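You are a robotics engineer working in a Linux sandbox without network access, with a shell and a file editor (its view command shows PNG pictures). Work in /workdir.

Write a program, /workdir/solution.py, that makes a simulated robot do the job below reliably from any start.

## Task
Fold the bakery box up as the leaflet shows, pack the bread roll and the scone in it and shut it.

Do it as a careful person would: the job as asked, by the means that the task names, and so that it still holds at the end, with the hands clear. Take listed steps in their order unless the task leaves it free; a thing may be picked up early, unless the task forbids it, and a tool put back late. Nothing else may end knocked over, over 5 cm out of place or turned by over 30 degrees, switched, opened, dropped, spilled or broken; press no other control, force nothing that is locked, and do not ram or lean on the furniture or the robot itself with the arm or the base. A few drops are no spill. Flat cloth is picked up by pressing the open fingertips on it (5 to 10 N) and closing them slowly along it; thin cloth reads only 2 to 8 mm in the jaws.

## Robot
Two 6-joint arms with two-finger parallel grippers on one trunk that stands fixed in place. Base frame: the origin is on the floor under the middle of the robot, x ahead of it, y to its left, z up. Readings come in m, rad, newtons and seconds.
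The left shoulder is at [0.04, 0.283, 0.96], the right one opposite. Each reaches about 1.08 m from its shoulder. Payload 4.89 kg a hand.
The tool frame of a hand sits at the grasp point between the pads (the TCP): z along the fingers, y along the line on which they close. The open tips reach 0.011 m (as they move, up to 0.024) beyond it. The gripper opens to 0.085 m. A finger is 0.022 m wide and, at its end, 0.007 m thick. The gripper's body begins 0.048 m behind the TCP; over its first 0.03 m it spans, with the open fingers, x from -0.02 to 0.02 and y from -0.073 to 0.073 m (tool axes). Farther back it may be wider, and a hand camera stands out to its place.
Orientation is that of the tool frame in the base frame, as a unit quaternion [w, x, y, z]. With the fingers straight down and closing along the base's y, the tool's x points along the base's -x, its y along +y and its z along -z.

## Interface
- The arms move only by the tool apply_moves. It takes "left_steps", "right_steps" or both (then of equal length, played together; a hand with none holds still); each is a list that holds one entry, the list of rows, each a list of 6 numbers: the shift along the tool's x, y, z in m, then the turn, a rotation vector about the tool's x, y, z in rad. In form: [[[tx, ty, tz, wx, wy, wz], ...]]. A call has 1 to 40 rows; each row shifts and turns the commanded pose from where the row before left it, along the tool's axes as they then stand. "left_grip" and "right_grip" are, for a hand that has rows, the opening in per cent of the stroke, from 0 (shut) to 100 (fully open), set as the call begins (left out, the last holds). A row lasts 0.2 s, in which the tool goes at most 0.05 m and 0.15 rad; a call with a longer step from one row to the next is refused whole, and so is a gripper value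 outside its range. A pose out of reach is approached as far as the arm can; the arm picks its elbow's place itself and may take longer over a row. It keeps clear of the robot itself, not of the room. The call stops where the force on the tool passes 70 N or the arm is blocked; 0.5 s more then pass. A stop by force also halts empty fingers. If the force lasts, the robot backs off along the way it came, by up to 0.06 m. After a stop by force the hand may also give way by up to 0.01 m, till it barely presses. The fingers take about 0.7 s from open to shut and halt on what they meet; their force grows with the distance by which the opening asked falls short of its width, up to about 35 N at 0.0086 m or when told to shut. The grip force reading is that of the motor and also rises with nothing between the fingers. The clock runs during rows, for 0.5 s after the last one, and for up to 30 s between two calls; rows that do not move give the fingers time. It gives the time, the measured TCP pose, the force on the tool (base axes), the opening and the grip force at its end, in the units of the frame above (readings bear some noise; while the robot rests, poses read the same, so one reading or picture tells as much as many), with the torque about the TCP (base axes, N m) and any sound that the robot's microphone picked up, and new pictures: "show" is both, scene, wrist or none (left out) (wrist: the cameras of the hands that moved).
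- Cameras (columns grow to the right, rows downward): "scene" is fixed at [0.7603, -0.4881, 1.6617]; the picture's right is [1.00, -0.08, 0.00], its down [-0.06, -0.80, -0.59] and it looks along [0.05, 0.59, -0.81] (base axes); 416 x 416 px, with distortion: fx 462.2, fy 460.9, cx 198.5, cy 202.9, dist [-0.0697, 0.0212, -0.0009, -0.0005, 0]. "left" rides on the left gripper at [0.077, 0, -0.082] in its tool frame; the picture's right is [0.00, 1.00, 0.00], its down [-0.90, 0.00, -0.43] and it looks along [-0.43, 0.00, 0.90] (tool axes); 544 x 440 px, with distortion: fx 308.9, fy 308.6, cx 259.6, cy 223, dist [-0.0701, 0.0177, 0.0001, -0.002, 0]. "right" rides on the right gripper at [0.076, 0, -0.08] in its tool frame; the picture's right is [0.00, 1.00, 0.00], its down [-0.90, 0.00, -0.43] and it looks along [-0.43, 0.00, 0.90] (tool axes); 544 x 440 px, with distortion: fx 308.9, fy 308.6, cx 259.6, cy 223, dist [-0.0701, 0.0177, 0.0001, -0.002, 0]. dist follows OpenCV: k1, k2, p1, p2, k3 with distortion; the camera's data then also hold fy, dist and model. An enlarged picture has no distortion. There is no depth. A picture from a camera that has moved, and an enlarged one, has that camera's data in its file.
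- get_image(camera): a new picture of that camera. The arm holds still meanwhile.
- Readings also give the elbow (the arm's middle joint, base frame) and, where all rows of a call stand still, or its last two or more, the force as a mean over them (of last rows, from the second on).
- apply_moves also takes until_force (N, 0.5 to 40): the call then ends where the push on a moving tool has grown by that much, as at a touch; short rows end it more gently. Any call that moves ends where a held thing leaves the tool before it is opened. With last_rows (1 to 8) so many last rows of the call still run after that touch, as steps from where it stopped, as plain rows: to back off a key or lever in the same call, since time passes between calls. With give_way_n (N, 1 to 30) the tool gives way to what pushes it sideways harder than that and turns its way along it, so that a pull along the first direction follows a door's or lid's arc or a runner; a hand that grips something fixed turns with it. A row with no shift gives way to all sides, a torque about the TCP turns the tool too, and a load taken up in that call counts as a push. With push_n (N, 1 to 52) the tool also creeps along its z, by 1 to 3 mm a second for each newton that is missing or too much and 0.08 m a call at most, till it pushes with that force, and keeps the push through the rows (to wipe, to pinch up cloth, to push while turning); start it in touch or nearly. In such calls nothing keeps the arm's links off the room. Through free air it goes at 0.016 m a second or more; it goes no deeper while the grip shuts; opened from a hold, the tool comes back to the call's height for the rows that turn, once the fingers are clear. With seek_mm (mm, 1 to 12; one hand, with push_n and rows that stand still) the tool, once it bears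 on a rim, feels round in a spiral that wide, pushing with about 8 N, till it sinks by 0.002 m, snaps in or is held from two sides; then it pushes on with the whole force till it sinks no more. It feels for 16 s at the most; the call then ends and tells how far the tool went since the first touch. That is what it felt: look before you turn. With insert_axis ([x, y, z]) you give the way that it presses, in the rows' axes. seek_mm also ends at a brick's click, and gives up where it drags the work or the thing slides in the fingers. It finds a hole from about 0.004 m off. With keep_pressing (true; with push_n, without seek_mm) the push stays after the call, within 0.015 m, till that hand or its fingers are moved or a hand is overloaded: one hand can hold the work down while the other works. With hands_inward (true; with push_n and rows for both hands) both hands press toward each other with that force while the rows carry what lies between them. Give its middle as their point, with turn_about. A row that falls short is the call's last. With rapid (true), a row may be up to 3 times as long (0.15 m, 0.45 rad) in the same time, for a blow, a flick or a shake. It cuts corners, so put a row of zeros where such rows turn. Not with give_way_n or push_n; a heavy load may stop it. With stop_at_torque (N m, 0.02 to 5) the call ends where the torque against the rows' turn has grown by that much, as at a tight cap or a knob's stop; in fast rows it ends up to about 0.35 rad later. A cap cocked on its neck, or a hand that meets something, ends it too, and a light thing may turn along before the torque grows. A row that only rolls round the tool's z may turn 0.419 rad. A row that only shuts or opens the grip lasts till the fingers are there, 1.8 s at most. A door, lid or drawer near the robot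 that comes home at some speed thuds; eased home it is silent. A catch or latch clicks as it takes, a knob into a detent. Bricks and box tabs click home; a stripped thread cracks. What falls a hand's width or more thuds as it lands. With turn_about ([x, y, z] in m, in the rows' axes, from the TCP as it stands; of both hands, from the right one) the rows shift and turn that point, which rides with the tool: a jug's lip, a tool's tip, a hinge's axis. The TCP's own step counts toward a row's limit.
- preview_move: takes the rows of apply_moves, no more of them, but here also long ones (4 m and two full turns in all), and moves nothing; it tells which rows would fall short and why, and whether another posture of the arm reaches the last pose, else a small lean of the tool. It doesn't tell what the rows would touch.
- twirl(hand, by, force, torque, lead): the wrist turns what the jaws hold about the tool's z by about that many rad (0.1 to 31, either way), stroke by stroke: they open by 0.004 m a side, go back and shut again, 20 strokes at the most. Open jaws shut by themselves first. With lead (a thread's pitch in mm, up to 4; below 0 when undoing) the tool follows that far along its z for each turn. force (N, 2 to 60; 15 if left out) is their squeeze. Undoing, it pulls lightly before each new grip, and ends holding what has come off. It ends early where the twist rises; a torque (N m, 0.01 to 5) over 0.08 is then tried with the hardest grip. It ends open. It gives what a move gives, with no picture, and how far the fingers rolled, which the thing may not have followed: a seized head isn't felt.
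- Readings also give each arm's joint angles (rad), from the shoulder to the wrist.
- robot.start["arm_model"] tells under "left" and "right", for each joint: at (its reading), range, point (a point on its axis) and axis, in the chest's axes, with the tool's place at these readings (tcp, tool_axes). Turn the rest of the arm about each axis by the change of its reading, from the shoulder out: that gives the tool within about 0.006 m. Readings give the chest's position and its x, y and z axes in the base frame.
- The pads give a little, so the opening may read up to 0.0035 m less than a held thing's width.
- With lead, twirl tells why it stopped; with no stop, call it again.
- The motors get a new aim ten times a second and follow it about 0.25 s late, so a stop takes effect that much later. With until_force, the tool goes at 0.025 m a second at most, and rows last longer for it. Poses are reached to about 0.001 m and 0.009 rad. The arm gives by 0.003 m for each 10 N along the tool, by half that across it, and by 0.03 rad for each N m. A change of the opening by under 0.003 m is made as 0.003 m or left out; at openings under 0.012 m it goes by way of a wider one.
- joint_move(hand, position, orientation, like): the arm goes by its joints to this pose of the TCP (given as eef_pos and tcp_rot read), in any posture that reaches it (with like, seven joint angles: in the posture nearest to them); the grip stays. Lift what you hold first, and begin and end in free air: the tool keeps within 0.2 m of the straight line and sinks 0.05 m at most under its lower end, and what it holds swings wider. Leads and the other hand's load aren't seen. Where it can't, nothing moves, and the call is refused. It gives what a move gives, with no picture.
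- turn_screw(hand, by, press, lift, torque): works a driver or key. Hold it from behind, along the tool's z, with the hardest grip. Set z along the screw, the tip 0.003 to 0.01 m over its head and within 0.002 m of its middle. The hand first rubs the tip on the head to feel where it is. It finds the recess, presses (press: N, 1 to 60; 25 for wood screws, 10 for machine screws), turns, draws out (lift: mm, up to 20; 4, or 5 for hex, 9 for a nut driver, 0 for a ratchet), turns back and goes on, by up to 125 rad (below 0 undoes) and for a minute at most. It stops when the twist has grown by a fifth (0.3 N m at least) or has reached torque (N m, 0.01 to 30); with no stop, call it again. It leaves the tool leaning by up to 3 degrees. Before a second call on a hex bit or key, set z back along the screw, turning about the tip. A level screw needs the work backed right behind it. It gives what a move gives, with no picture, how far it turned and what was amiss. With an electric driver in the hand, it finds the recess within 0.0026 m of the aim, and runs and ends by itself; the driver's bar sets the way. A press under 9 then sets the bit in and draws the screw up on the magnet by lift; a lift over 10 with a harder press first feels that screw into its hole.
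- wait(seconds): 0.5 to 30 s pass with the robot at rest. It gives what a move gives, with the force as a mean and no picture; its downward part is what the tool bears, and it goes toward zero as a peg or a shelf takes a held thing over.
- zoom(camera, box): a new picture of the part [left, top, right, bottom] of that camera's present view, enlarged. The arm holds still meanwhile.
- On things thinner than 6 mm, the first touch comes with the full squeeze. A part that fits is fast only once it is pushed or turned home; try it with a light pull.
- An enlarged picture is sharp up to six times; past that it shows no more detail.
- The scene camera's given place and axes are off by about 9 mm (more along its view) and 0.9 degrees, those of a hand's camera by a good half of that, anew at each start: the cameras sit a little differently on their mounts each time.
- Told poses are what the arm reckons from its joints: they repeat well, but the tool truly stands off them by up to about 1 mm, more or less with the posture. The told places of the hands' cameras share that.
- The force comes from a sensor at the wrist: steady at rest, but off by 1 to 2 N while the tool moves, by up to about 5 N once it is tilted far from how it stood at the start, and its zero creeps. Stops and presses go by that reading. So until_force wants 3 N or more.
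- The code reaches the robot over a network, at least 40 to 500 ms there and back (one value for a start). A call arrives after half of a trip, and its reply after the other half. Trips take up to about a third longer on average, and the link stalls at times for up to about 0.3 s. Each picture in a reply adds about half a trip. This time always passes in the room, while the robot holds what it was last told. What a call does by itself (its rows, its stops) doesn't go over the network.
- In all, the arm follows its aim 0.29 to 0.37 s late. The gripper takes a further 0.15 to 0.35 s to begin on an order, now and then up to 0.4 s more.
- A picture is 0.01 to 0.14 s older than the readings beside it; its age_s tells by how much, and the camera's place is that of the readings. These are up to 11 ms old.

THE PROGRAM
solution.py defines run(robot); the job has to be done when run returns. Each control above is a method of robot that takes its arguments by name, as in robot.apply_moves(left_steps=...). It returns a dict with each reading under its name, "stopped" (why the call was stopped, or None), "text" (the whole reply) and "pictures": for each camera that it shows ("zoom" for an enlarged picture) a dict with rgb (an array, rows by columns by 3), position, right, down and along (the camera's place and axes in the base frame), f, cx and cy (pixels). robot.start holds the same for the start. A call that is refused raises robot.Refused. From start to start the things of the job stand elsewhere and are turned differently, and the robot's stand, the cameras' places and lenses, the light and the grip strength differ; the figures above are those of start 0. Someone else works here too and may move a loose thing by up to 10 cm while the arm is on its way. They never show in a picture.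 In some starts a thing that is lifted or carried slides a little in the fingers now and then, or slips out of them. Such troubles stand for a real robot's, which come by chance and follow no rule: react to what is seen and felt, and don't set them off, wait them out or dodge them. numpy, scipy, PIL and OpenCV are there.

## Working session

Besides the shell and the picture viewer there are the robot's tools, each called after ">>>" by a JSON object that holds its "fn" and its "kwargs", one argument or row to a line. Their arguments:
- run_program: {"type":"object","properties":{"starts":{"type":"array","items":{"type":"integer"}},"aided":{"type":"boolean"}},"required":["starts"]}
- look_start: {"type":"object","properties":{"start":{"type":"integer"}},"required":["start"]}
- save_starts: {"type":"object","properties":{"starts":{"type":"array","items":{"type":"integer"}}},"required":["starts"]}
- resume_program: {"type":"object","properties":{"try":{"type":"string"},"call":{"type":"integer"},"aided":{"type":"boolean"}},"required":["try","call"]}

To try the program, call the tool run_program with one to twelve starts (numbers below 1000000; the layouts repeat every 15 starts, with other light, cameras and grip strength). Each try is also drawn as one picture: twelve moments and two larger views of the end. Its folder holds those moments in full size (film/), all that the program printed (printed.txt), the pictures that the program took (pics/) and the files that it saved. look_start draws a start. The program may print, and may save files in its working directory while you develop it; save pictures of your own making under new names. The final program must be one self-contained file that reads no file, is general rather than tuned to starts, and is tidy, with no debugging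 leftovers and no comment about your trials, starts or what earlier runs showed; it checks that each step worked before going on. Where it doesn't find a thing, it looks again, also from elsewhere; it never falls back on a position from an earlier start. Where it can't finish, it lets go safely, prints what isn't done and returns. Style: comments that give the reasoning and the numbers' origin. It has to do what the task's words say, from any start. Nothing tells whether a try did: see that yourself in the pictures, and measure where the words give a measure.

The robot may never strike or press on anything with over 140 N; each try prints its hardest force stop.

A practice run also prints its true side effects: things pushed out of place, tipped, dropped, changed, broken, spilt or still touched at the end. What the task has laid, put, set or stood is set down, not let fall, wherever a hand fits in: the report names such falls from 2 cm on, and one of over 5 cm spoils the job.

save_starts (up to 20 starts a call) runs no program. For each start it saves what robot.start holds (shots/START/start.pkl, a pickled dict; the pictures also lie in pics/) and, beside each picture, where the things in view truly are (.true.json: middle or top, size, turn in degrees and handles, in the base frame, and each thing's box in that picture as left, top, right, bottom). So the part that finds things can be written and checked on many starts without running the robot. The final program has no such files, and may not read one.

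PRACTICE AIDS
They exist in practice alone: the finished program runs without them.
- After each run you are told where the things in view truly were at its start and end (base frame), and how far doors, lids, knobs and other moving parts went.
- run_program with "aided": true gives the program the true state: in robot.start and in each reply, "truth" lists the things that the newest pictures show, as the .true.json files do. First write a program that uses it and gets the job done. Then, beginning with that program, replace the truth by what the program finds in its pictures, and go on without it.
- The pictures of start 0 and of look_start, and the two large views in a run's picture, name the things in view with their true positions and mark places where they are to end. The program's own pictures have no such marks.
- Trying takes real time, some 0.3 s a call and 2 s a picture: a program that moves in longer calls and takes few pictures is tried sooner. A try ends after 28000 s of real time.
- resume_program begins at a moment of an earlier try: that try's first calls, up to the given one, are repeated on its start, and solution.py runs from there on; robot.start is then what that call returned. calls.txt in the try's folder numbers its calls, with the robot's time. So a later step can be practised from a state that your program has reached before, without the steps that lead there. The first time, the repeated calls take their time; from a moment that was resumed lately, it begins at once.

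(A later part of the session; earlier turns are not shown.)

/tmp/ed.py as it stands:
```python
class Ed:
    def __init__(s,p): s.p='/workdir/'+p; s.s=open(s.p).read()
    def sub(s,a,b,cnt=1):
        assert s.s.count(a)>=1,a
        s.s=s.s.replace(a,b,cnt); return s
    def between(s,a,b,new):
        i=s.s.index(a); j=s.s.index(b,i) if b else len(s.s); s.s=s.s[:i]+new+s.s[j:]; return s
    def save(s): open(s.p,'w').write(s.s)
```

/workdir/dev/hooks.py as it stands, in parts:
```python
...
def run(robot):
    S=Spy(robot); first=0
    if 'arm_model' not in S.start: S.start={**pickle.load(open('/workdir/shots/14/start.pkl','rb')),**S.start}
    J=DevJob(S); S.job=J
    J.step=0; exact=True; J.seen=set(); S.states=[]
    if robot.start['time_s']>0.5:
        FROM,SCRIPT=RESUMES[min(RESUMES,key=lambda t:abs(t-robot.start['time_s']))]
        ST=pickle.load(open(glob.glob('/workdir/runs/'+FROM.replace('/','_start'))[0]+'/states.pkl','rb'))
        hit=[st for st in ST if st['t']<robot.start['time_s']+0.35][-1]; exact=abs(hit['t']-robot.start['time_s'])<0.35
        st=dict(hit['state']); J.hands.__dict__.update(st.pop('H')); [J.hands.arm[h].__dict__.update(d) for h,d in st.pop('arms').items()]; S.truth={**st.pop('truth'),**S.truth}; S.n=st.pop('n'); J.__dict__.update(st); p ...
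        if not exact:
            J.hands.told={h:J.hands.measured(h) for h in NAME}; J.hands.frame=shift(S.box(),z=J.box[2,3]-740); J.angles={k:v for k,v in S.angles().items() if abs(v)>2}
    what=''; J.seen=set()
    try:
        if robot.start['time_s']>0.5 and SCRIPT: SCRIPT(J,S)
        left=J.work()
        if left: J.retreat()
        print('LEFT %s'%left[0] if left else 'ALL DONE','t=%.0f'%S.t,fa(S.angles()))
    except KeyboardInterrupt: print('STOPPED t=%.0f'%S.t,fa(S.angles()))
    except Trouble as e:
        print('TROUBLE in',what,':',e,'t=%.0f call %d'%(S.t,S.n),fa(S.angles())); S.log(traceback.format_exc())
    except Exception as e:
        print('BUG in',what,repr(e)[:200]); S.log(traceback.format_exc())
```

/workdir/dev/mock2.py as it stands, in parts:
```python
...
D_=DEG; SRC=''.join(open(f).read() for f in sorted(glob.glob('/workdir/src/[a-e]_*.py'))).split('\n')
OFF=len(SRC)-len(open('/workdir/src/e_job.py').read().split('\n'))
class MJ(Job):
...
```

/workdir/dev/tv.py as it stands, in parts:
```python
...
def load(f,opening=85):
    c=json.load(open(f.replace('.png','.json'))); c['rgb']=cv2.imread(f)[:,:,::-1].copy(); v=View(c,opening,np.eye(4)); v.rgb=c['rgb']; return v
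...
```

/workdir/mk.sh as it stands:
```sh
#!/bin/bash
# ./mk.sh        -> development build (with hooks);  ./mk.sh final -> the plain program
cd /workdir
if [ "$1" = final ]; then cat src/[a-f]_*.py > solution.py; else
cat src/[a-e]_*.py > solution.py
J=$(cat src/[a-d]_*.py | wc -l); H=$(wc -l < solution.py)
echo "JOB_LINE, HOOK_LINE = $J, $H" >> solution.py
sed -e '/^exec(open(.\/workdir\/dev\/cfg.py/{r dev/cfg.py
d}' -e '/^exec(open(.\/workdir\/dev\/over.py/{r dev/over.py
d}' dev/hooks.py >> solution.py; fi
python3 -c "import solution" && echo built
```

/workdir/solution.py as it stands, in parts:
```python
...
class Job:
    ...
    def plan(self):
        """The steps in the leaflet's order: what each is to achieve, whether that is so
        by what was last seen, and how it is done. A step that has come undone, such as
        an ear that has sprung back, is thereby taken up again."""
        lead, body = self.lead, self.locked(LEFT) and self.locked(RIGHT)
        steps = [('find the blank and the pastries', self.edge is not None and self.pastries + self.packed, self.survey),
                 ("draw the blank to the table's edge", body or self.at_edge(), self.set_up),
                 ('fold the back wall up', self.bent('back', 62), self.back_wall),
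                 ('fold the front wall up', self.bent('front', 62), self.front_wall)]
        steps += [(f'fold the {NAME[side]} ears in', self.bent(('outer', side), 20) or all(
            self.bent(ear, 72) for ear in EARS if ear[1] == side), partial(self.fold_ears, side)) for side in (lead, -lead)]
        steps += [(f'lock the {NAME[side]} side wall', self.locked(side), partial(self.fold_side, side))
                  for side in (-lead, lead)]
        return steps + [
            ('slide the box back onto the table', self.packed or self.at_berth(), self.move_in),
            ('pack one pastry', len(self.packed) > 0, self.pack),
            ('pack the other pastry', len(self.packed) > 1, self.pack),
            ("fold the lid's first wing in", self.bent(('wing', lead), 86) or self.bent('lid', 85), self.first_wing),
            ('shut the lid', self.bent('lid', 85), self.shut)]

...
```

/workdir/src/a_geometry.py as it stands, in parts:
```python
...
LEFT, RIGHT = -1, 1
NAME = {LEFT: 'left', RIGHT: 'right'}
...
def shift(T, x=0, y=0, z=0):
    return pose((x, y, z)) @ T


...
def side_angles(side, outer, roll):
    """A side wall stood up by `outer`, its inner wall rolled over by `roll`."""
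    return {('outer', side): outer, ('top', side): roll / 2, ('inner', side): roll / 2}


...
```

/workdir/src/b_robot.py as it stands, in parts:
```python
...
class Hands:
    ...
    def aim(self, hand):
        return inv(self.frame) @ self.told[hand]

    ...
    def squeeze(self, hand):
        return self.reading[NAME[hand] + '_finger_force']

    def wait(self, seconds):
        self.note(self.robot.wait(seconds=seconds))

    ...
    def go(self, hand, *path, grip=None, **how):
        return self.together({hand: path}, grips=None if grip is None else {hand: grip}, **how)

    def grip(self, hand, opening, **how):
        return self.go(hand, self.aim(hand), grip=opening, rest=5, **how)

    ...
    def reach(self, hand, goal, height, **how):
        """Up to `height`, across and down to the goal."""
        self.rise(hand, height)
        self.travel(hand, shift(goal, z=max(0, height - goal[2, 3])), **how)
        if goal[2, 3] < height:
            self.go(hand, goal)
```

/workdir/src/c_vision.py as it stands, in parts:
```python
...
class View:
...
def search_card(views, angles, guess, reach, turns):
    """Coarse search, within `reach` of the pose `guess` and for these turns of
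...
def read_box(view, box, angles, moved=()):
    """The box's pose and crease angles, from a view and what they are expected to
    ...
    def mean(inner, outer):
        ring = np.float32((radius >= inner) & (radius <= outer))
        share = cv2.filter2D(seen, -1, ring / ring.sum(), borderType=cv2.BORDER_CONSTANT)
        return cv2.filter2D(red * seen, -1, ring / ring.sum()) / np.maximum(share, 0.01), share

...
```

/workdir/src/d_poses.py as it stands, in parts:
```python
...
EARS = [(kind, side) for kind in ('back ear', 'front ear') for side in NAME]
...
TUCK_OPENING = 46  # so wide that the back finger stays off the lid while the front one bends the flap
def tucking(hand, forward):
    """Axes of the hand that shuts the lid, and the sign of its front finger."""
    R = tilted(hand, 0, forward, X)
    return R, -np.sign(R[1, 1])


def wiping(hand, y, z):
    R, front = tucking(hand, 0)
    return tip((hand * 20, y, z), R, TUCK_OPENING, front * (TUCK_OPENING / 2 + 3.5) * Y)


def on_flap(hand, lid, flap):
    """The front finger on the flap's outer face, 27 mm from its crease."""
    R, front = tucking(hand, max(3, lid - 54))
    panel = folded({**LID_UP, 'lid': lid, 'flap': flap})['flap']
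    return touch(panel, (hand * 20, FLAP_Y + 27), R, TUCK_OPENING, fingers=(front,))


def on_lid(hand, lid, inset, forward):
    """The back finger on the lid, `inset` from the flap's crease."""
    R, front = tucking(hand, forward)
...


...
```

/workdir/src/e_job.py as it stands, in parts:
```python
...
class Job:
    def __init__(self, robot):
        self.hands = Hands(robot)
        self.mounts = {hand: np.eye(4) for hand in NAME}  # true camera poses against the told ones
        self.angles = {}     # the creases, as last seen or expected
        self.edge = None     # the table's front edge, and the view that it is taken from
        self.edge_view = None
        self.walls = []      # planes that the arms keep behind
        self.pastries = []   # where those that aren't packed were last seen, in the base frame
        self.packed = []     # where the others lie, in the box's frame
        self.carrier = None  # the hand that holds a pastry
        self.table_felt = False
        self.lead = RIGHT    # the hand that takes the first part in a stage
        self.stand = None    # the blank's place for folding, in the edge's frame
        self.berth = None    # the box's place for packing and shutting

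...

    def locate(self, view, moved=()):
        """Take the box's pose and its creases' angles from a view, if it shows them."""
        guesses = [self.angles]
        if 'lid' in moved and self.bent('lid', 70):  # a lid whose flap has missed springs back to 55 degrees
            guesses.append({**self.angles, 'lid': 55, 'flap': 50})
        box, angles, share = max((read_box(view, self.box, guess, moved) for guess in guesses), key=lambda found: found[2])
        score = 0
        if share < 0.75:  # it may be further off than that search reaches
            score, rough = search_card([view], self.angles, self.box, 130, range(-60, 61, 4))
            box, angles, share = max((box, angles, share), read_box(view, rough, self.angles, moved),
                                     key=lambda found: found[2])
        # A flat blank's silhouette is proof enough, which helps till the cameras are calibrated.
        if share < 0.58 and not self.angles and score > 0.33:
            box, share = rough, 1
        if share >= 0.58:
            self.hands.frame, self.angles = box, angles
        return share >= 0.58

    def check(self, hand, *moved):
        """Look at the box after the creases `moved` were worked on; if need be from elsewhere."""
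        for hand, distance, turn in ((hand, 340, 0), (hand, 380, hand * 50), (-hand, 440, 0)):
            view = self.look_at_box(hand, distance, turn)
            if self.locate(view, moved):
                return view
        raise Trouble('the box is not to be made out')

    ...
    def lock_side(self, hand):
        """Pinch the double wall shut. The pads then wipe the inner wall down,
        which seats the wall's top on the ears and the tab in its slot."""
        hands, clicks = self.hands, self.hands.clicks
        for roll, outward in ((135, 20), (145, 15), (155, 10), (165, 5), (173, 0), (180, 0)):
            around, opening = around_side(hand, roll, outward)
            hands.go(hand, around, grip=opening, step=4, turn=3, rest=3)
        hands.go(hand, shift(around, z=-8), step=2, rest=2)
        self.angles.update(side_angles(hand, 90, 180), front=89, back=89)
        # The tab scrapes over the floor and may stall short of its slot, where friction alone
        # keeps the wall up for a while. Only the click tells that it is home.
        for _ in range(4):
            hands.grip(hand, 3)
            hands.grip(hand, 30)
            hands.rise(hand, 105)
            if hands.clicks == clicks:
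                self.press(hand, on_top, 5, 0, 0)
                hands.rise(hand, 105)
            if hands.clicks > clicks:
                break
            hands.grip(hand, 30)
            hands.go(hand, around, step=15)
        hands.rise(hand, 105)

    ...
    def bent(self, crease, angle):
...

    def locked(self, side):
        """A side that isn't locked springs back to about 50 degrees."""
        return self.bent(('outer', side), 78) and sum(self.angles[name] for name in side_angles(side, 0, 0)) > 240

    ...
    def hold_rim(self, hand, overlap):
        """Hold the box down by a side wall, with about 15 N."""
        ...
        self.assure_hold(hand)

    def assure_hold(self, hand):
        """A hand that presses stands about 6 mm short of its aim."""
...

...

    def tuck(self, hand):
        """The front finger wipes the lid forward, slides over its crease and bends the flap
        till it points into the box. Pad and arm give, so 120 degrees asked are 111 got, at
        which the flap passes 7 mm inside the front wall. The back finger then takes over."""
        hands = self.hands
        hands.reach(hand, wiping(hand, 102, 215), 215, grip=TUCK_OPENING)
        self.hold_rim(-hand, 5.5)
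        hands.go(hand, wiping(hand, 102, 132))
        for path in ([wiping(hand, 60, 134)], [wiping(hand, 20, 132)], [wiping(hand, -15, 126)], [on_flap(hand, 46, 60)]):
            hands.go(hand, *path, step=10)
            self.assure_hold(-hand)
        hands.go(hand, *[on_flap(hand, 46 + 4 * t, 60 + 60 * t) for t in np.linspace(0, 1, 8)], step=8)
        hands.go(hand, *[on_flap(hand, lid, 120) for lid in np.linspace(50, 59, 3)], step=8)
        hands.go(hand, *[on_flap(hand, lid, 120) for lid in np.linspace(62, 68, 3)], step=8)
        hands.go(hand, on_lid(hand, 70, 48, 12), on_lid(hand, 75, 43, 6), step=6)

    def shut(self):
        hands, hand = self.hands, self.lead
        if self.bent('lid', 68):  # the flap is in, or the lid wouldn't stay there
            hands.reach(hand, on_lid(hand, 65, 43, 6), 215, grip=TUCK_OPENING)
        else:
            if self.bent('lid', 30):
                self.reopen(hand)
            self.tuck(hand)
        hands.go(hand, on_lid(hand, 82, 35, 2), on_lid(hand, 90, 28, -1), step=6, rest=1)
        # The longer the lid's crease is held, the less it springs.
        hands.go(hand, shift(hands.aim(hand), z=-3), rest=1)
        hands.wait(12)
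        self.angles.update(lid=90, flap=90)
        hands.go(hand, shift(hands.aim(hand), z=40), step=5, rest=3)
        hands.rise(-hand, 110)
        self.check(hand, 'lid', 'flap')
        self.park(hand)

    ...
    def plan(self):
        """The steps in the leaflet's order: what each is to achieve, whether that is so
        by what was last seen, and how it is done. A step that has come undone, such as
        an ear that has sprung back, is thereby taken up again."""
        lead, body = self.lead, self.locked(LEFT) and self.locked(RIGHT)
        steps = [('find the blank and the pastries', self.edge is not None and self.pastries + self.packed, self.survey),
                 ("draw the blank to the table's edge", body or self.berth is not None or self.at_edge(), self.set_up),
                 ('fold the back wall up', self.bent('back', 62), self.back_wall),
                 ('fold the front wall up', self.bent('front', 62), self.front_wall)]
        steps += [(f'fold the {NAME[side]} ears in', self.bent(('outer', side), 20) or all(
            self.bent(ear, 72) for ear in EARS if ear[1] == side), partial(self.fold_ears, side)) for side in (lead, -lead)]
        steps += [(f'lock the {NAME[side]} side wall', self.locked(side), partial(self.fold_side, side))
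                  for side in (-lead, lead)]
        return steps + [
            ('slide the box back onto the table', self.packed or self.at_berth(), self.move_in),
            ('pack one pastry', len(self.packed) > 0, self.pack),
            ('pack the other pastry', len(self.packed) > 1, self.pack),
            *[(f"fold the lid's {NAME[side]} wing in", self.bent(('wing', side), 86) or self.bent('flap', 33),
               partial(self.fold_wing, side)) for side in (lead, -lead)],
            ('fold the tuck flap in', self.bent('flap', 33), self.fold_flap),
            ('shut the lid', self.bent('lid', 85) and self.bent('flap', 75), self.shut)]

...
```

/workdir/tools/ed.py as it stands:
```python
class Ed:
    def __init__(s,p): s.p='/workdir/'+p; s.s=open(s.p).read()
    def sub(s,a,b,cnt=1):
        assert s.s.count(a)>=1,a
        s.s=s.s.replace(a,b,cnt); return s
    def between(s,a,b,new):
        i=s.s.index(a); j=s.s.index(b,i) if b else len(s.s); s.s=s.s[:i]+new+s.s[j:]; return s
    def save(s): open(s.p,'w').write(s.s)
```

```bash
cd /workdir && python3 - <<'E'
import sys; sys.path.insert(0,'tools')
from ed import Ed
e=Ed('src/e_job.py')
e.between("    def locate(self","    def check(self",'''    def locate(self, view, moved=()):
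        """Take the box's pose and its creases' angles from a view, if it shows them."""
        guesses = [self.angles]
        if 'lid' in moved and self.bent('lid', 70):  # a lid whose flap has missed springs back to 55 degrees
            guesses.append({**self.angles, 'lid': 55, 'flap': 50})
        found = [read_box(view, self.box, guess, moved) for guess in guesses]
        if max(share for *_, share in found) < 0.78:  # it may be further off than that search reaches
            for guess in guesses:
                score, rough = search_card([view], guess, self.box, 130, range(-60, 61, 4))
                found.append(read_box(view, rough, guess, moved))
                # A flat blank's silhouette is proof enough, which helps till the cameras are calibrated.
                if not guess and score > 0.33:
                    found.append((rough, guess, 0.58))
        box, angles, share = max(found, key=lambda reading: reading[2])
        # A shut box has so plain an outline that a half open one bears out 0.7 of it.
        if share < (0.78 if angles.get('lid', 0) > 70 else 0.58):
            return False
        self.hands.frame, self.angles = box, angles
        return True

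''')
e.sub("""        self.table_felt = False
""","""        self.clicked = set()  # the sides whose tabs were heard to go home
        self.table_felt = False
""")
e.sub("""            if hands.clicks > clicks:
                break
""","""            if hands.clicks > clicks:
                self.clicked.add(hand)
                break
""")
e.sub('''        """A side that isn't locked springs back to about 50 degrees."""
        return self.bent(('outer', side), 78) and sum(self.angles[name] for name in side_angles(side, 0, 0)) > 240''',
'''        """A side that comes loose springs back to about 50 degrees."""
        return side in self.clicked and self.bent(('outer', side), 78)''')
e.sub("""            *[(f"fold the lid's {NAME[side]} wing in", self.bent(('wing', side), 86) or self.bent('flap', 33),""","""            *[(f"fold the lid's {NAME[side]} wing in", self.bent(('wing', side), 86) or flap,""")
e.sub("""('fold the tuck flap in', self.bent('flap', 33), self.fold_flap),""","""('fold the tuck flap in', flap, self.fold_flap),""")
e.sub("""self.bent('lid', 85) and self.bent('flap', 75), self.shut)]""","""self.bent('lid', 85), self.shut)]""")
e.sub("""        lead, body = self.lead, self.locked(LEFT) and self.locked(RIGHT)
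""","""        lead, body = self.lead, self.locked(LEFT) and self.locked(RIGHT)
        flap = self.bent('flap', 33) or self.bent('lid', 30)
""")
e.save()
e=Ed('dev/hooks.py')
e.sub("J.__dict__.update(st); print('resumed',exact)","J.__dict__.update(st); print('resumed',exact)\n        if 'clicked' not in st: J.clicked={h for h in NAME if J.bent(('outer',h),78)}")
e.save()
E
grep -h "^387 \|^388 \|^409 " runs/043_start114/calls.txt; python3 tools/tr.py 043/114 386 388
cat > dev/cfg.py <<'E'
LAST=99
def stop(J,S): raise KeyboardInterrupt
def after_wing(J,S):
    H=J.hands; h=J.lead; H.grip(h,40); H.go(h,shift(H.aim(h),z=80),step=25); J.angles.update(lid=-11); J.angles.update({k:90 for k in EARS}); J.check(h,'lid',('wing',-h))
RESUMES={0:('043/114',after_wing)}
E
./mk.sh
```

```text
387 1000.9 s apply_moves
388 1002.4 s apply_moves
409 1069.1 s apply_moves
386 wait shut:644>wing:586 |     
387  wing:587>swing:290 L[-93 25 113] F-2,3,3 | lw94  745 -44 760; 716 -98 760;  
388  shut:644>wing:589 L[-148 10 152] F-2,3,3 |   745 -44 760; 716 -98 761;  
built
```

>>> {"fn": "resume_program", "kwargs": {
  "try": "043_start114",
  "call": 388,
  "aided": true
}}

```text
start 114: the program ran to its end; ended at 1152 s after 53 calls; force stops 0; side effects: baked roll broken; picture: runs/046_start114/film.png
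truly, at the start (base frame, m): bakery box middle [0.795, -0.09, 0.741], turned -74.0 degrees; bread roll middle [0.902, -0.337, 0.768], turned -68.0 degrees; bakery box inside top [0.799, -0.089, 0.742], turned -74.0 degrees; scone middle [0.937, -0.426, 0.768], turned -68.0 degrees; bakery box left front ear middle [0.694, -0.015, 0.741], turned to -0.0 degrees (shut 90.0, open 0.0); bakery box left inner wall middle [0.749, 0.069, 0.741], turned to -0.0 degrees (shut 90.0, open 0.0); bakery box left wall top middle [0.757, 0.042, 0.741], turned to -0.0 degrees (shut 90.0, open 0.0); bakery box left outer wall middle [0.765, 0.014, 0.741], turned to -0.0 degrees (shut 90.0, open 0.0); bakery box front wall middle [0.721, -0.112, 0.741], turned to 0.0 degrees (shut 90.0, open 0.0); bakery box right front ear middle [0.75, -0.208, 0.741], turned to -0.0 degrees (shut 90.0, open 0.0); bakery box left back ear middle [0.84, 0.028, 0.741], turned to 0.0 degrees (shut 90.0, open 0.0); bakery box right inner wall middle [0.842, -0.249, 0.741], turned to -0.0 degrees (shut 90.0, open 0.0); bakery box right wall top middle [0.834, -0.222, 0.741], turned to -0.0 degrees (shut 90.0, open 0.0); bakery box right outer wall middle [0.826, -0.194, 0.741], turned to -0.0 degrees (shut 90.0, open 0.0); bakery box back wall middle [0.87, -0.068, 0.741], turned to -0.0 degrees (shut 90.0, open 0.0)
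truly, at the end (base frame, m): bakery box middle [0.732, -0.071, 0.741], turned -93.0 degrees; bakery box inside top [0.736, -0.071, 0.742], turned -93.0 degrees; bakery box right wall top middle [0.728, -0.15, 0.795], turned to 93.5 degrees (shut 90.0, open 0.0); bakery box left wall top middle [0.736, 0.007, 0.795], turned to 89.2 degrees (shut 90.0, open 0.0); bakery box left front ear middle [0.707, 0.009, 0.767], turned to 89.4 degrees (shut 90.0, open 0.0); bakery box right outer wall middle [0.728, -0.152, 0.768], turned to 89.5 degrees (shut 90.0, open 0.0); bakery box right inner wall middle [0.728, -0.147, 0.768], turned to 85.8 degrees (shut 90.0, open 0.0); bakery box right lid wing middle [0.728, -0.142, 0.773], turned to 93.3 degrees (shut 90.0, open 0.0); bakery box left outer wall middle [0.736, 0.01, 0.768], turned to 89.5 degrees (shut 90.0, open 0.0); bakery box left lid wing middle [0.735, 0.0, 0.773], turned to 94.3 degrees (shut 90.0, open 0.0); bakery box front wall middle [0.681, -0.068, 0.768], turned to 89.1 degrees (shut 90.0, open 0.0); bakery box tuck flap middle [0.683, -0.069, 0.767], turned to 88.6 degrees (shut 90.0, open 0.0); bakery box lid middle [0.732, -0.071, 0.793], turned to 91.0 degrees (shut 90.0, open 0.0)
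truly, parts that move: bakery box left front ear turns from 90 (shut) to 0 (open) degrees: -0 at the start, -0 to 90.3 on the way, 89.4 at the end; bakery box left inner wall turns from 90 (shut) to 0 (open) degrees: -0 at the start, -0 to 90.2 on the way, 90 at the end; bakery box left wall top turns from 90 (shut) to 0 (open) degrees: -0 at the start, -0 to 89.2 on the way, 89.2 at the end; bakery box left outer wall turns from 90 (shut) to 0 (open) degrees: -0 at the start, -0 to 90.4 on the way, 89.5 at the end; bakery box front wall turns from 90 (shut) to 0 (open) degrees: 0 at the start, 0 to 89.5 on the way, 89.1 at the end; bakery box right front ear turns from 90 (shut) to 0 (open) degrees: -0 at the start, -0 to 89.4 on the way, 89.4 at the end; bakery box left back ear turns from 90 (shut) to 0 (open) degrees: 0 at the start, 0 to 0 on the way, 0 at the end; bakery box right inner wall turns from 90 (shut) to 0 (open) degrees: -0 at the start, -0 to 87.9 on the way, 85.8 at the end
resumed False
ALL DONE t=1152 B91 F89 flap89 lid91 lw94 ri86 rt94 rw93
```

```bash
cd /workdir; python3 tools/tr.py 046/114 0 999
```

```text
377   L[-148 10 152] F-1,3,3 w0.0/12.0 R[25 50 137] w40.0/0.1 | B91 F90 lid-7 lw94 ri86 rt94 rw93 (0.0 0.0 y-0.0) 745 -44 760; 716 -98 760;  
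378   R[25 50 217] |     
  # locate True q0.86 err (0.9 1.4 0.4 y-0.1)
===== 13 fold the tuck flap in
384  fold_flap:630>hold_lid:590 R[26 86 222] w80.4/0.1 |  (-0.9 -1.4 y0.1)   
385  fold_flap:630>hold_lid:591 R[26 76 171] |     
386  fold_flap:630>hold_lid:592 R[25 43 134] w22.0/0.1 | lid-2    
387  fold_flap:630>hold_lid:594 R[25 50 135] w2.0/16.3 | lid. (-1.0 0.6 y0.1) 746 -44 760; 716 -98 761;  
388  fold_flap:631>hold_rim:615 L[-108 -10 85] F-1,2,2 w50.4/0.2 |   746 -44 760; 716 -98 760;  
389  fold_flap:631>hold_rim:616 L[-83 -10 59] F-1,2,2 |     
390  fold_flap:631>hold_rim:617 L[-84 -9 53] F-3,0,15 w42.8/0.0 |  (-0.0 0.6 y0.1) 746 -45 760; 716 -99 761;  
391  attempt:742>fold_flap:632 L[-84 -9 52] F-2,1,14 w51.2/1.9 R[25 50 135] w6.0/0.1 | lid-2  746 -45 760; 716 -99 760;  
392  attempt:742>fold_flap:633 R[25 50 171] |     
393  attempt:742>fold_flap:634 R[25 83 147] F-3,1,1 | B89 flap102 lid-20    
394 wait attempt:742>fold_flap:635 |     
395  attempt:742>fold_flap:638 R[26 61 147] F-2,1,-3 w80.8/0.0 | flap58 lid-11    
396  attempt:742>fold_flap:639 R[25 11 153] F-3,1,-3 |     
397  attempt:742>fold_flap:640 L[-83 -10 95] F-1,2,1 w49.2/0.2 |  (2.0 0.7 y-0.9) 746 -47 760; 716 -100 760;  
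  # locate True q0.86 err (-0.1 1.6 0.4 y0.5) li87/90 rt90/94 ri82/86
===== 14 shut the lid
404  shut:682>tuck:664 R[20 128 215] w46.4/0.0 |  (0.1 -1.6 y-0.5)   
405  tuck:665>hold_rim:615 L[-111 -10 83] F-1,2,2 w50.4/0.1 |     
406  tuck:665>hold_rim:616 L[-87 -10 56] F-1,2,2 |     
407  tuck:665>hold_rim:617 L[-88 -9 50] F-2,2,13 |  (-0.0 0.4 y-0.5) 748 -47 760; 716 -101 763;  
408  shut:682>tuck:666 R[20 127 132] |   748 -47 760; 716 -101 760;  
409  shut:682>tuck:668 R[20 86 134] | B90 lid2    
410  shut:682>tuck:668 R[20 46 132] F0,2,0 | B91 lid24    
411  shut:682>tuck:668 R[20 11 126] F0,2,1 | lid43    
412  shut:682>tuck:668 R[20 -21 120] | flap60 lid44    
413  shut:682>tuck:670 R[20 -9 95] F-1,-2,2 | flap115 lid48 (1.0 0.4 y-0.5)   
414  shut:682>tuck:671 R[20 -14 82] F0,2,2 | flap117 lid52  748 -48 760; 716 -101 764;  
415  shut:682>tuck:672 R[20 -17 72] | flap118 lid61 (1.0 -0.6 y-0.5) 747 -48 760; 715 -101 760;  
416  shut:682>tuck:673 R[20 -27 68] | flap102 lid73  747 -48 760; 715 -101 762;  
417  attempt:742>shut:683 R[19 -44 56] F0,1,2 | F89 flap91 lid88  747 -48 760; 715 -101 760;  
418  attempt:742>shut:685 R[19 -44 53] F0,1,2 | flap89 lid91    
419 wait attempt:742>shut:686 |     
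420  attempt:742>shut:688 R[20 -44 93] |     
421  attempt:742>shut:689 L[-87 -10 91] F-1,2,1 w49.6/0.1 |     STOP let go
422  attempt:742>shut:689 |     
  # locate True q0.99 err (0.5 0.4 0.4 y-0.3) flap82/89 li87/90 ri82/86
429  shut:691>park:55 R[350 -173 238] |  (-0.5 -0.4 y0.3)   
```

```bash
cd /workdir && python3 - <<'E'
import sys; sys.path.insert(0,'tools')
from ed import Ed
e=Ed('src/d_poses.py')
e.sub('''    """The front finger on the flap's outer face, 27 mm from its crease."""
    R, front = tucking(hand, max(3, lid - 54))''','''    """The front finger on the flap's outer face, 27 mm from its crease. Once the
    flap is bent past square, this lean puts the back finger on the lid."""
    R, front = tucking(hand, max(-4, lid - 59))''')
e.save()
e=Ed('src/e_job.py')
e.between("    def tuck(self, hand):","    def shut(self):",'''    def tuck(self, hand):
        """The front finger wipes the lid forward, slides over its crease and bends the flap to
        116 degrees, at which it passes 10 mm inside the front wall (at 103 it lands on it).
        Both fingers take lid and flap down till that is 14 mm in, then the front one lets go."""
        hands = self.hands
        hands.reach(hand, wiping(hand, 102, 215), 215, grip=TUCK_OPENING)
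        self.hold_rim(-hand, 5.5)
        hands.go(hand, wiping(hand, 102, 132))
        for goal in (wiping(hand, 60, 134), wiping(hand, 20, 132), wiping(hand, -15, 126), on_flap(hand, 46, 60)):
            hands.go(hand, goal, step=10)
            self.assure_hold(-hand)
        hands.go(hand, *[on_flap(hand, 46 + 4 * t, 60 + 56 * t) for t in np.linspace(0, 1, 8)],
                 *[on_flap(hand, lid, 116) for lid in np.linspace(53, 70, 6)], step=8)
        hands.go(hand, on_lid(hand, 72, 48, 10), on_lid(hand, 76, 43, 5), step=6)

''')
e.save()
E
cat > dev/cfg.py <<'E'
LAST=99
def stop(J,S): raise KeyboardInterrupt
RESUMES={0:('043/114',stop)}
E
./mk.sh
```

```text
built
```

>>> {"fn": "resume_program", "kwargs": {
  "try": "043_start114",
  "call": 323,
  "aided": true
}}

```text
start 114: the program ran to its end; ended at 829 s after 0 calls; force stops 0; side effects: baked roll broken; picture: runs/047_start114/film.png
truly, at the start (base frame, m): bakery box middle [0.795, -0.09, 0.741], turned -74.0 degrees; bread roll middle [0.902, -0.337, 0.768], turned -68.0 degrees; bakery box inside top [0.799, -0.089, 0.742], turned -74.0 degrees; scone middle [0.937, -0.426, 0.768], turned -68.0 degrees; bakery box left front ear middle [0.694, -0.015, 0.741], turned to -0.0 degrees (shut 90.0, open 0.0); bakery box left inner wall middle [0.749, 0.069, 0.741], turned to -0.0 degrees (shut 90.0, open 0.0); bakery box left wall top middle [0.757, 0.042, 0.741], turned to -0.0 degrees (shut 90.0, open 0.0); bakery box left outer wall middle [0.765, 0.014, 0.741], turned to -0.0 degrees (shut 90.0, open 0.0); bakery box front wall middle [0.721, -0.112, 0.741], turned to 0.0 degrees (shut 90.0, open 0.0); bakery box right front ear middle [0.75, -0.208, 0.741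], turned to -0.0 degrees (shut 90.0, open 0.0); bakery box left back ear middle [0.84, 0.028, 0.741], turned to 0.0 degrees (shut 90.0, open 0.0); bakery box right inner wall middle [0.842, -0.249, 0.741], turned to -0.0 degrees (shut 90.0, open 0.0); bakery box right wall top middle [0.834, -0.222, 0.741], turned to -0.0 degrees (shut 90.0, open 0.0); bakery box right outer wall middle [0.826, -0.194, 0.741], turned to -0.0 degrees (shut 90.0, open 0.0); bakery box back wall middle [0.87, -0.068, 0.741], turned to -0.0 degrees (shut 90.0, open 0.0)
truly, at the end (base frame, m): bakery box middle [0.727, -0.068, 0.741], turned -92.0 degrees; bread roll middle [0.749, -0.042, 0.76], turned -67.0 degrees; bakery box inside top [0.731, -0.068, 0.742], turned -92.0 degrees; scone middle [0.937, -0.426, 0.768], turned -68.0 degrees; bakery box lid middle [0.792, -0.071, 0.843], turned to -16.0 degrees (shut 90.0, open 0.0); bakery box left wall top middle [0.73, 0.011, 0.795], turned to 89.1 degrees (shut 90.0, open 0.0); bakery box left lid wing middle [0.796, 0.021, 0.844], turned to 1.3 degrees (shut 90.0, open 0.0); bakery box back wall middle [0.778, -0.07, 0.768], turned to 89.5 degrees (shut 90.0, open 0.0); bakery box left inner wall middle [0.73, 0.008, 0.769], turned to 90.2 degrees (shut 90.0, open 0.0); bakery box tuck flap middle [0.813, -0.072, 0.913], turned to -0.0 degrees (shut 90.0, open 0.0); bakery box left outer wall middle [0.73, 0.013, 0.768], turned to 89.5 degrees (shut 90.0, open 0.0); bakery box left front ear middle [0.701, 0.012, 0.767], turned to 89.4 degrees (shut 90.0, open 0.0); bakery box front wall middle [0.675, -0.066, 0.768], turned to 89.4 degrees (shut 90.0, open 0.0); bakery box right wall top middle [0.723, -0.147, 0.795], turned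 to 91.4 degrees (shut 90.0, open 0.0); bakery box right lid wing middle [0.789, -0.163, 0.844], turned to 0.0 degrees (shut 90.0, open 0.0); bakery box right inner wall middle [0.724, -0.144, 0.769], turned to 87.9 degrees (shut 90.0, open 0.0)
truly, parts that move: bakery box left front ear turns from 90 (shut) to 0 (open) degrees: -0 at the start, -0 to 89.4 on the way, 89.4 at the end; bakery box left inner wall turns from 90 (shut) to 0 (open) degrees: -0 at the start, -0 to 90.2 on the way, 90.2 at the end; bakery box left wall top turns from 90 (shut) to 0 (open) degrees: -0 at the start, -0 to 89.1 on the way, 89.1 at the end; bakery box left outer wall turns from 90 (shut) to 0 (open) degrees: -0 at the start, -0 to 89.5 on the way, 89.5 at the end; bakery box front wall turns from 90 (shut) to 0 (open) degrees: 0 at the start, 0 to 89.4 on the way, 89.4 at the end; bakery box right front ear turns from 90 (shut) to 0 (open) degrees: -0 at the start, -0 to -0 on the way, -0 at the end; bakery box left back ear turns from 90 (shut) to 0 (open) degrees: 0 at the start, 0 to 0 on the way, 0 at the end; bakery box right inner wall turns from 90 (shut) to 0 (open) degrees: -0 at the start, -0 to 87.9 on the way, 87.9 at the end
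resumed False
STOPPED t=829 B90 F89 lid-16
```

>>> {"fn": "resume_program", "kwargs": {
  "try": "043_start114",
  "call": 316,
  "aided": true
}}

```text
start 114: the program ran to its end; ended at 809 s after 0 calls; force stops 0; side effects: baked roll broken; baked roll is still touched; picture: runs/048_start114/film.png
truly, at the start (base frame, m): bakery box middle [0.795, -0.09, 0.741], turned -74.0 degrees; bread roll middle [0.902, -0.337, 0.768], turned -68.0 degrees; bakery box inside top [0.799, -0.089, 0.742], turned -74.0 degrees; scone middle [0.937, -0.426, 0.768], turned -68.0 degrees; bakery box left front ear middle [0.694, -0.015, 0.741], turned to -0.0 degrees (shut 90.0, open 0.0); bakery box left inner wall middle [0.749, 0.069, 0.741], turned to -0.0 degrees (shut 90.0, open 0.0); bakery box left wall top middle [0.757, 0.042, 0.741], turned to -0.0 degrees (shut 90.0, open 0.0); bakery box left outer wall middle [0.765, 0.014, 0.741], turned to -0.0 degrees (shut 90.0, open 0.0); bakery box front wall middle [0.721, -0.112, 0.741], turned to 0.0 degrees (shut 90.0, open 0.0); bakery box right front ear middle [0.75, -0.208, 0.741], turned to -0.0 degrees (shut 90.0, open 0.0); bakery box left back ear middle [0.84, 0.028, 0.741], turned to 0.0 degrees (shut 90.0, open 0.0); bakery box right inner wall middle [0.842, -0.249, 0.741], turned to -0.0 degrees (shut 90.0, open 0.0); bakery box right wall top middle [0.834, -0.222, 0.741], turned to -0.0 degrees (shut 90.0, open 0.0); bakery box right outer wall middle [0.826, -0.194, 0.741], turned to -0.0 degrees (shut 90.0, open 0.0); bakery box back wall middle [0.87, -0.068, 0.741], turned to -0.0 degrees (shut 90.0, open 0.0)
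truly, at the end (base frame, m): bakery box middle [0.727, -0.069, 0.741], turned -92.0 degrees; bread roll middle [0.902, -0.336, 0.768], turned -66.0 degrees; bakery box inside top [0.731, -0.069, 0.742], turned -92.0 degrees; scone middle [0.937, -0.426, 0.768], turned -68.0 degrees; cooling board middle [0.919, -0.382, 0.745], turned -158.0 degrees; bakery box right lid wing middle [0.789, -0.164, 0.844], turned to 0.0 degrees (shut 90.0, open 0.0); bakery box right wall top middle [0.724, -0.148, 0.795], turned to 91.4 degrees (shut 90.0, open 0.0); bakery box right inner wall middle [0.724, -0.145, 0.769], turned to 87.9 degrees (shut 90.0, open 0.0); bakery box back wall middle [0.778, -0.071, 0.768], turned to 89.5 degrees (shut 90.0, open 0.0); bakery box lid middle [0.792, -0.072, 0.843], turned to -16.0 degrees (shut 90.0, open 0.0); bakery box tuck flap middle [0.813, -0.073, 0.913], turned to -0.0 degrees (shut 90.0, open 0.0); bakery box front wall middle [0.675, -0.067, 0.768], turned to 89.4 degrees (shut 90.0, open 0.0); bakery box left wall top middle [0.73, 0.009, 0.795], turned to 89.1 degrees (shut 90.0, open 0.0); bakery box left front ear middle [0.701, 0.011, 0.767], turned to 89.4 degrees (shut 90.0, open 0.0); bakery box left lid wing middle [0.796, 0.02, 0.844], turned to 1.3 degrees (shut 90.0, open 0.0); bakery box left outer wall middle [0.73, 0.012, 0.768], turned to 89.5 degrees (shut 90.0, open 0.0)
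truly, parts that move: bakery box left front ear turns from 90 (shut) to 0 (open) degrees: -0 at the start, -0 to 89.4 on the way, 89.4 at the end; bakery box left inner wall turns from 90 (shut) to 0 (open) degrees: -0 at the start, -0 to -0 on the way, -0 at the end; bakery box left wall top turns from 90 (shut) to 0 (open) degrees: -0 at the start, -0 to 89.1 on the way, 89.1 at the end; bakery box left outer wall turns from 90 (shut) to 0 (open) degrees: -0 at the start, -0 to 89.5 on the way, 89.5 at the end; bakery box front wall turns from 90 (shut) to 0 (open) degrees: 0 at the start, 0 to 89.4 on the way, 89.4 at the end; bakery box right front ear turns from 90 (shut) to 0 (open) degrees: -0 at the start, -0 to -0 on the way, -0 at the end; bakery box left back ear turns from 90 (shut) to 0 (open) degrees: 0 at the start, 0 to 0 on the way, 0 at the end; bakery box right inner wall turns from 90 (shut) to 0 (open) degrees: -0 at the start, -0 to 87.9 on the way, 87.9 at the end
resumed False
STOPPED t=809 B90 F89 lid-16
```

```bash
cd /workdir; sed -n '/^30[5-9] \|^31[0-9] \|^32[0-3] /p' runs/043_start114/trace.txt | sed 's/attempt:702>//; s/| B90 F89 lid-16//; s/~[a-zA-Z]*//g; s/L\[.*\] w84[^ ]* //' | cut -c1-170
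```

```text
305 783  pack:552>pick:502>feel_down:237 R[259 181 53] F[-0.4 0.9 0.1] w78.4/0.1     
306 788  pack:552>pick:502>feel_down:239 R[259 181 10] F[0.6 0.2 1.7] w78.4/0.1      STOP stopped in row 20 (right hand): the force on the tool changed by as much as was 
307 790  pack:552>pick:502>feel_down:241 R[259 181 10] F[0.7 0.4 2.5] w78.4/0.3     
308 791  pack:552>pick:506 R[258 181 22] F[-0.5 0.8 -0.8] w78.4/0.1     
309 794  pack:552>pick:510 R[258 181 18] F[-0.5 0.8 -0.5] w65.2/0.1     
310 796  pack:552>pick:510 R[258 181 17] F[-0.5 0.7 -0.5] w62.4/0.0     
311 798  pack:552>pick:510 R[258 181 16] F[-0.5 0.8 -0.6] w59.2/0.1     
312 800  pack:552>pick:510 R[258 181 16] F[-0.5 0.8 -0.6] w56.4/0.1     
313 803  pack:552>pick:510 R[258 181 15] F[-0.8 0.8 -0.0] w52.4/1.6     
314 805  pack:552>pick:510 R[258 181 14] F[-0.5 0.8 0.5] w50.0/1.6     
315 808  pack:552>pick:510 R[258 181 14] F[-0.5 0.7 0.8] w47.6/0.8      STOP stopped in row 6 (right hand): the held thing left the tool; the commanded pose is now the me
316 809  pack:552>pick:510 R[259 181 14] F[-0.5 0.3 -0.2] w47.6/1.2      902 -336 768; 937 -426 768;
317 812  pack:554>bring_over:529 R[259 181 35] F[-0.0 0.4 -0.4] w47.6/1.9      902 -335 789; 937 -426 768;
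318 814  pack:554>bring_over:529 R[190 20 36] F[0.1 0.9 -0.4] w47.6/1.0      744 -259 790; 937 -426 768;
319 816  pack:554>bring_over:529 R[190 19 85] F[0.2 0.6 -0.6] w47.6/0.9      744 -259 839; 937 -426 768;
320 819  pack:554>bring_over:529 R[-27 14 84] F[0.2 0.4 -0.1] w47.6/1.8     748 -42 838; 937 -426 768;
321 824  pack:555>set_down:536 R[-27 14 12] F[-0.2 0.1 0.2] w47.6/1.5    748 -42 766; 937 -426 768;
322 827  pack:555>set_down:537 R[-27 14 15] F[-0.4 0.4 0.3] w60.4/0.1   (-1.1 -0.6 -0.4 y0.6) 749 -42 760; 937 -426 768;
323 829  pack:559 R[-27 14 91] F[-0.1 0.4 -0.2] w60.4/0.0     
```

```bash
cd /workdir && python3 - <<'E'
import json,glob
S=set()
for f in glob.glob('/workdir/shots/*/pics/*.true.json'):
    for t in json.load(open(f))['things']:
        if t['name'] in('bread roll','scone'): S.add((t['name'],tuple(t['size'])))
print(sorted(S))
import sys; sys.path.insert(0,'tools')
from ed import Ed
e=Ed('src/e_job.py')
e.between("        # The jaws move by 3 mm at the least.","    def bring_over",'''        # The roll is 57 mm across and the scone 52. A squeeze of 5 mm holds them, one of 9 mm
        # spoils them. The jaws move by 3 mm at the least, and only the roll resists the first two steps.
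        hands.grip(hand, 60)
        if self.nip(hand, 53.9) + self.nip(hand, 50.8) < 1:
            self.nip(hand, 47.7)
        return True

    def nip(self, hand, opening):
        """Close the jaws to `opening` and return their mean force there."""
        self.hands.grip(hand, opening, carrying=True)
        forces = []
        for _ in range(4):
            self.hands.wait(0.5)
            forces.append(self.hands.squeeze(hand))
        return np.mean(forces[1:])  # on a thing that they touch, the jaws may first open and close anew

''')
e.save()
E
cat > dev/cfg.py <<'E'
LAST=99
def fix(J,S): J.check(J.lead,'lid','flap')
RESUMES={0:('043/114',fix)}
E
./mk.sh
```

```text
[('bread roll', (0.057, 0.057, 0.036)), ('scone', (0.052, 0.053, 0.037))]
built
```

>>> {"fn": "resume_program", "kwargs": {
  "try": "043_start114",
  "call": 419,
  "aided": true
}}

```text
start 114: the program ran to its end; ended at 1245 s after 44 calls; force stops 0; side effects: baked roll broken; picture: runs/049_start114/film.png
truly, at the start (base frame, m): bakery box middle [0.795, -0.09, 0.741], turned -74.0 degrees; bread roll middle [0.902, -0.337, 0.768], turned -68.0 degrees; bakery box inside top [0.799, -0.089, 0.742], turned -74.0 degrees; scone middle [0.937, -0.426, 0.768], turned -68.0 degrees; bakery box left front ear middle [0.694, -0.015, 0.741], turned to -0.0 degrees (shut 90.0, open 0.0); bakery box left inner wall middle [0.749, 0.069, 0.741], turned to -0.0 degrees (shut 90.0, open 0.0); bakery box left wall top middle [0.757, 0.042, 0.741], turned to -0.0 degrees (shut 90.0, open 0.0); bakery box left outer wall middle [0.765, 0.014, 0.741], turned to -0.0 degrees (shut 90.0, open 0.0); bakery box front wall middle [0.721, -0.112, 0.741], turned to 0.0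 degrees (shut 90.0, open 0.0); bakery box right front ear middle [0.75, -0.208, 0.741], turned to -0.0 degrees (shut 90.0, open 0.0); bakery box left back ear middle [0.84, 0.028, 0.741], turned to 0.0 degrees (shut 90.0, open 0.0); bakery box right inner wall middle [0.842, -0.249, 0.741], turned to -0.0 degrees (shut 90.0, open 0.0); bakery box right wall top middle [0.834, -0.222, 0.741], turned to -0.0 degrees (shut 90.0, open 0.0); bakery box right outer wall middle [0.826, -0.194, 0.741], turned to -0.0 degrees (shut 90.0, open 0.0); bakery box back wall middle [0.87, -0.068, 0.741], turned to -0.0 degrees (shut 90.0, open 0.0)
truly, at the end (base frame, m): bakery box middle [0.731, -0.073, 0.741], turned -91.0 degrees; bread roll middle [0.748, -0.05, 0.76], turned -64.0 degrees; bakery box inside top [0.735, -0.073, 0.742], turned -91.0 degrees; scone middle [0.72, -0.1, 0.76], turned -37.0 degrees; bakery box right wall top middle [0.73, -0.152, 0.795], turned to 93.4 degrees (shut 90.0, open 0.0); bakery box left wall top middle [0.733, 0.006, 0.795], turned to 89.2 degrees (shut 90.0, open 0.0); bakery box right front ear middle [0.701, -0.151, 0.767], turned to 89.4 degrees (shut 90.0, open 0.0); bakery box left front ear middle [0.703, 0.006, 0.767], turned to 89.4 degrees (shut 90.0, open 0.0); bakery box right outer wall middle [0.73, -0.154, 0.768], turned to 89.5 degrees (shut 90.0, open 0.0); bakery box left outer wall middle [0.733, 0.008, 0.768], turned to 89.5 degrees (shut 90.0, open 0.0); bakery box right inner wall middle [0.73, -0.149, 0.768], turned to 85.8 degrees (shut 90.0, open 0.0); bakery box right lid wing middle [0.73, -0.145, 0.773], turned to 93.3 degrees (shut 90.0, open 0.0); bakery box left lid wing middle [0.732, -0.002, 0.773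], turned to 94.3 degrees (shut 90.0, open 0.0); bakery box right back ear middle [0.759, -0.152, 0.766], turned to 89.5 degrees (shut 90.0, open 0.0); bakery box front wall middle [0.68, -0.072, 0.768], turned to 89.4 degrees (shut 90.0, open 0.0); bakery box tuck flap middle [0.682, -0.072, 0.767], turned to 88.3 degrees (shut 90.0, open 0.0)
truly, parts that move: bakery box left front ear turns from 90 (shut) to 0 (open) degrees: -0 at the start, -0 to 90.4 on the way, 89.4 at the end; bakery box left inner wall turns from 90 (shut) to 0 (open) degrees: -0 at the start, -0 to 90.2 on the way, 90 at the end; bakery box left wall top turns from 90 (shut) to 0 (open) degrees: -0 at the start, -0 to 89.2 on the way, 89.2 at the end; bakery box left outer wall turns from 90 (shut) to 0 (open) degrees: -0 at the start, -0 to 90.5 on the way, 89.5 at the end; bakery box front wall turns from 90 (shut) to 0 (open) degrees: 0 at the start, 0 to 91.4 on the way, 89.4 at the end; bakery box right front ear turns from 90 (shut) to 0 (open) degrees: -0 at the start, -0 to 89.5 on the way, 89.4 at the end; bakery box left back ear turns from 90 (shut) to 0 (open) degrees: 0 at the start, 0 to 0 on the way, 0 at the end; bakery box right inner wall turns from 90 (shut) to 0 (open) degrees: -0 at the start, -0 to 85.8 on the way, 85.8 at the end
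resumed True
ALL DONE t=1245 B91 F89 flap88 lid91 lw94 ri86 rt93 rw93
```

```bash
cd /workdir; python3 tools/tr.py 049/114 0 999 | head -90
```

```text
420  look_at_box:47>look:40 R[-1 43 232] w85.3/0.0 | B91 F91 flap47 lid55 lw94 ri86 rt93 rw93 (0.9 1.5 y-0.2) 747 -46 760; 719 -100 760;  
  # locate True q0.74 err (0.0 0.0 0.4 y0.2) lbe86/90 lt92/89 li87/90 rfe80/90 rbe85/90 rt99/93 ri90/86
===== 14 shut the lid
423  shut:687>reopen:655 R[20 -111 196] w0.0/16.4 |  (-0.0 -0.0 y-0.2)   
424  shut:687>reopen:655 R[20 -112 143] |     
425  reopen:656>hold_rim:622 L[-111 -10 83] F-1,2,1 w50.4/0.0 |     
426  reopen:656>hold_rim:623 L[-86 -10 57] F-1,2,2 |     
427  reopen:656>hold_rim:624 L[-86 -9 52] F-2,0,18 |     
428  shut:687>reopen:657 L[-87 -8 51] F-4,1,15 w50.8/2.6 R[20 -112 84] |   747 -47 760; 719 -101 760;  
429  shut:687>reopen:658 R[19 97 161] | B90 flap39 lid-38  748 -47 760; 719 -101 760;  
430 wait shut:687>reopen:659 | lid-37 (1.0 1.0 y-0.2)   
431  shut:687>reopen:660 R[20 -59 136] | flap47 lid-5    
432  shut:687>reopen:662 R[20 -74 196] |     
433  shut:687>reopen:663 L[-86 -10 74] F-1,2,2 w49.2/0.1 |  (3.0 0.0 y-0.2) 747 -49 760; 720 -100 760;  STOP let go
434  shut:687>reopen:663 L[-86 -10 93] F-1,2,1 |     
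  # locate True q0.88 err (0.3 1.9 0.4 y0.3) F95/91 lbe86/90 li85/90 rfe79/89 rbe85/89 rt100/93 ri90/86
440  shut:688>tuck:671 R[19 128 215] w46.0/0.0 |  (-0.3 -1.9 y-0.3)   
441  tuck:672>hold_rim:622 L[-112 -10 82] F-1,2,2 w50.0/0.1 |     
442  tuck:672>hold_rim:623 L[-86 -10 56] F-1,2,2 |     
443  tuck:672>hold_rim:624 L[-87 -10 52] F-1,1,16 w51.6/2.6 |     
444  shut:688>tuck:673 R[20 128 132] |     
445  shut:688>tuck:675 R[20 86 135] | lid.  748 -49 760; 720 -100 760;  
446  shut:688>tuck:675 R[19 47 132] | B91 lid24    
447  shut:688>tuck:675 R[20 12 126] | lid42    
448  shut:688>tuck:675 R[19 -22 117] | flap55 lid46    
449  shut:688>tuck:677 R[20 -19 67] F-1,-2,2 | F90 flap115 lid71 (-0.3 -0.9 y-0.3)   
450  shut:688>tuck:679 R[20 -28 67] | flap102 lid74 (-0.3 -1.9 y-0.3) 748 -50 760; 720 -100 760;  
451  attempt:748>shut:689 R[20 -44 56] F-1,1,2 | F89 flap91 lid88    
452  attempt:748>shut:691 R[20 -44 53] F0,1,3 | flap88 lid91    
453 wait attempt:748>shut:692 |     
454  attempt:748>shut:694 R[20 -44 92] |     
455  attempt:748>shut:695 L[-86 -11 91] F-1,2,1 w50.0/0.1 |     STOP let go
456  attempt:748>shut:695 |     
  # locate True q0.94 err (0.1 0.0 0.4 y0.0) F93/89 flap53/88 lbe86/90 li84/90 rfe79/89 rbe85/90 rt100/93 ri90/86
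463  shut:697>park:55 R[343 -185 238] |  (-0.1 -0.0 y-0.0)   
```

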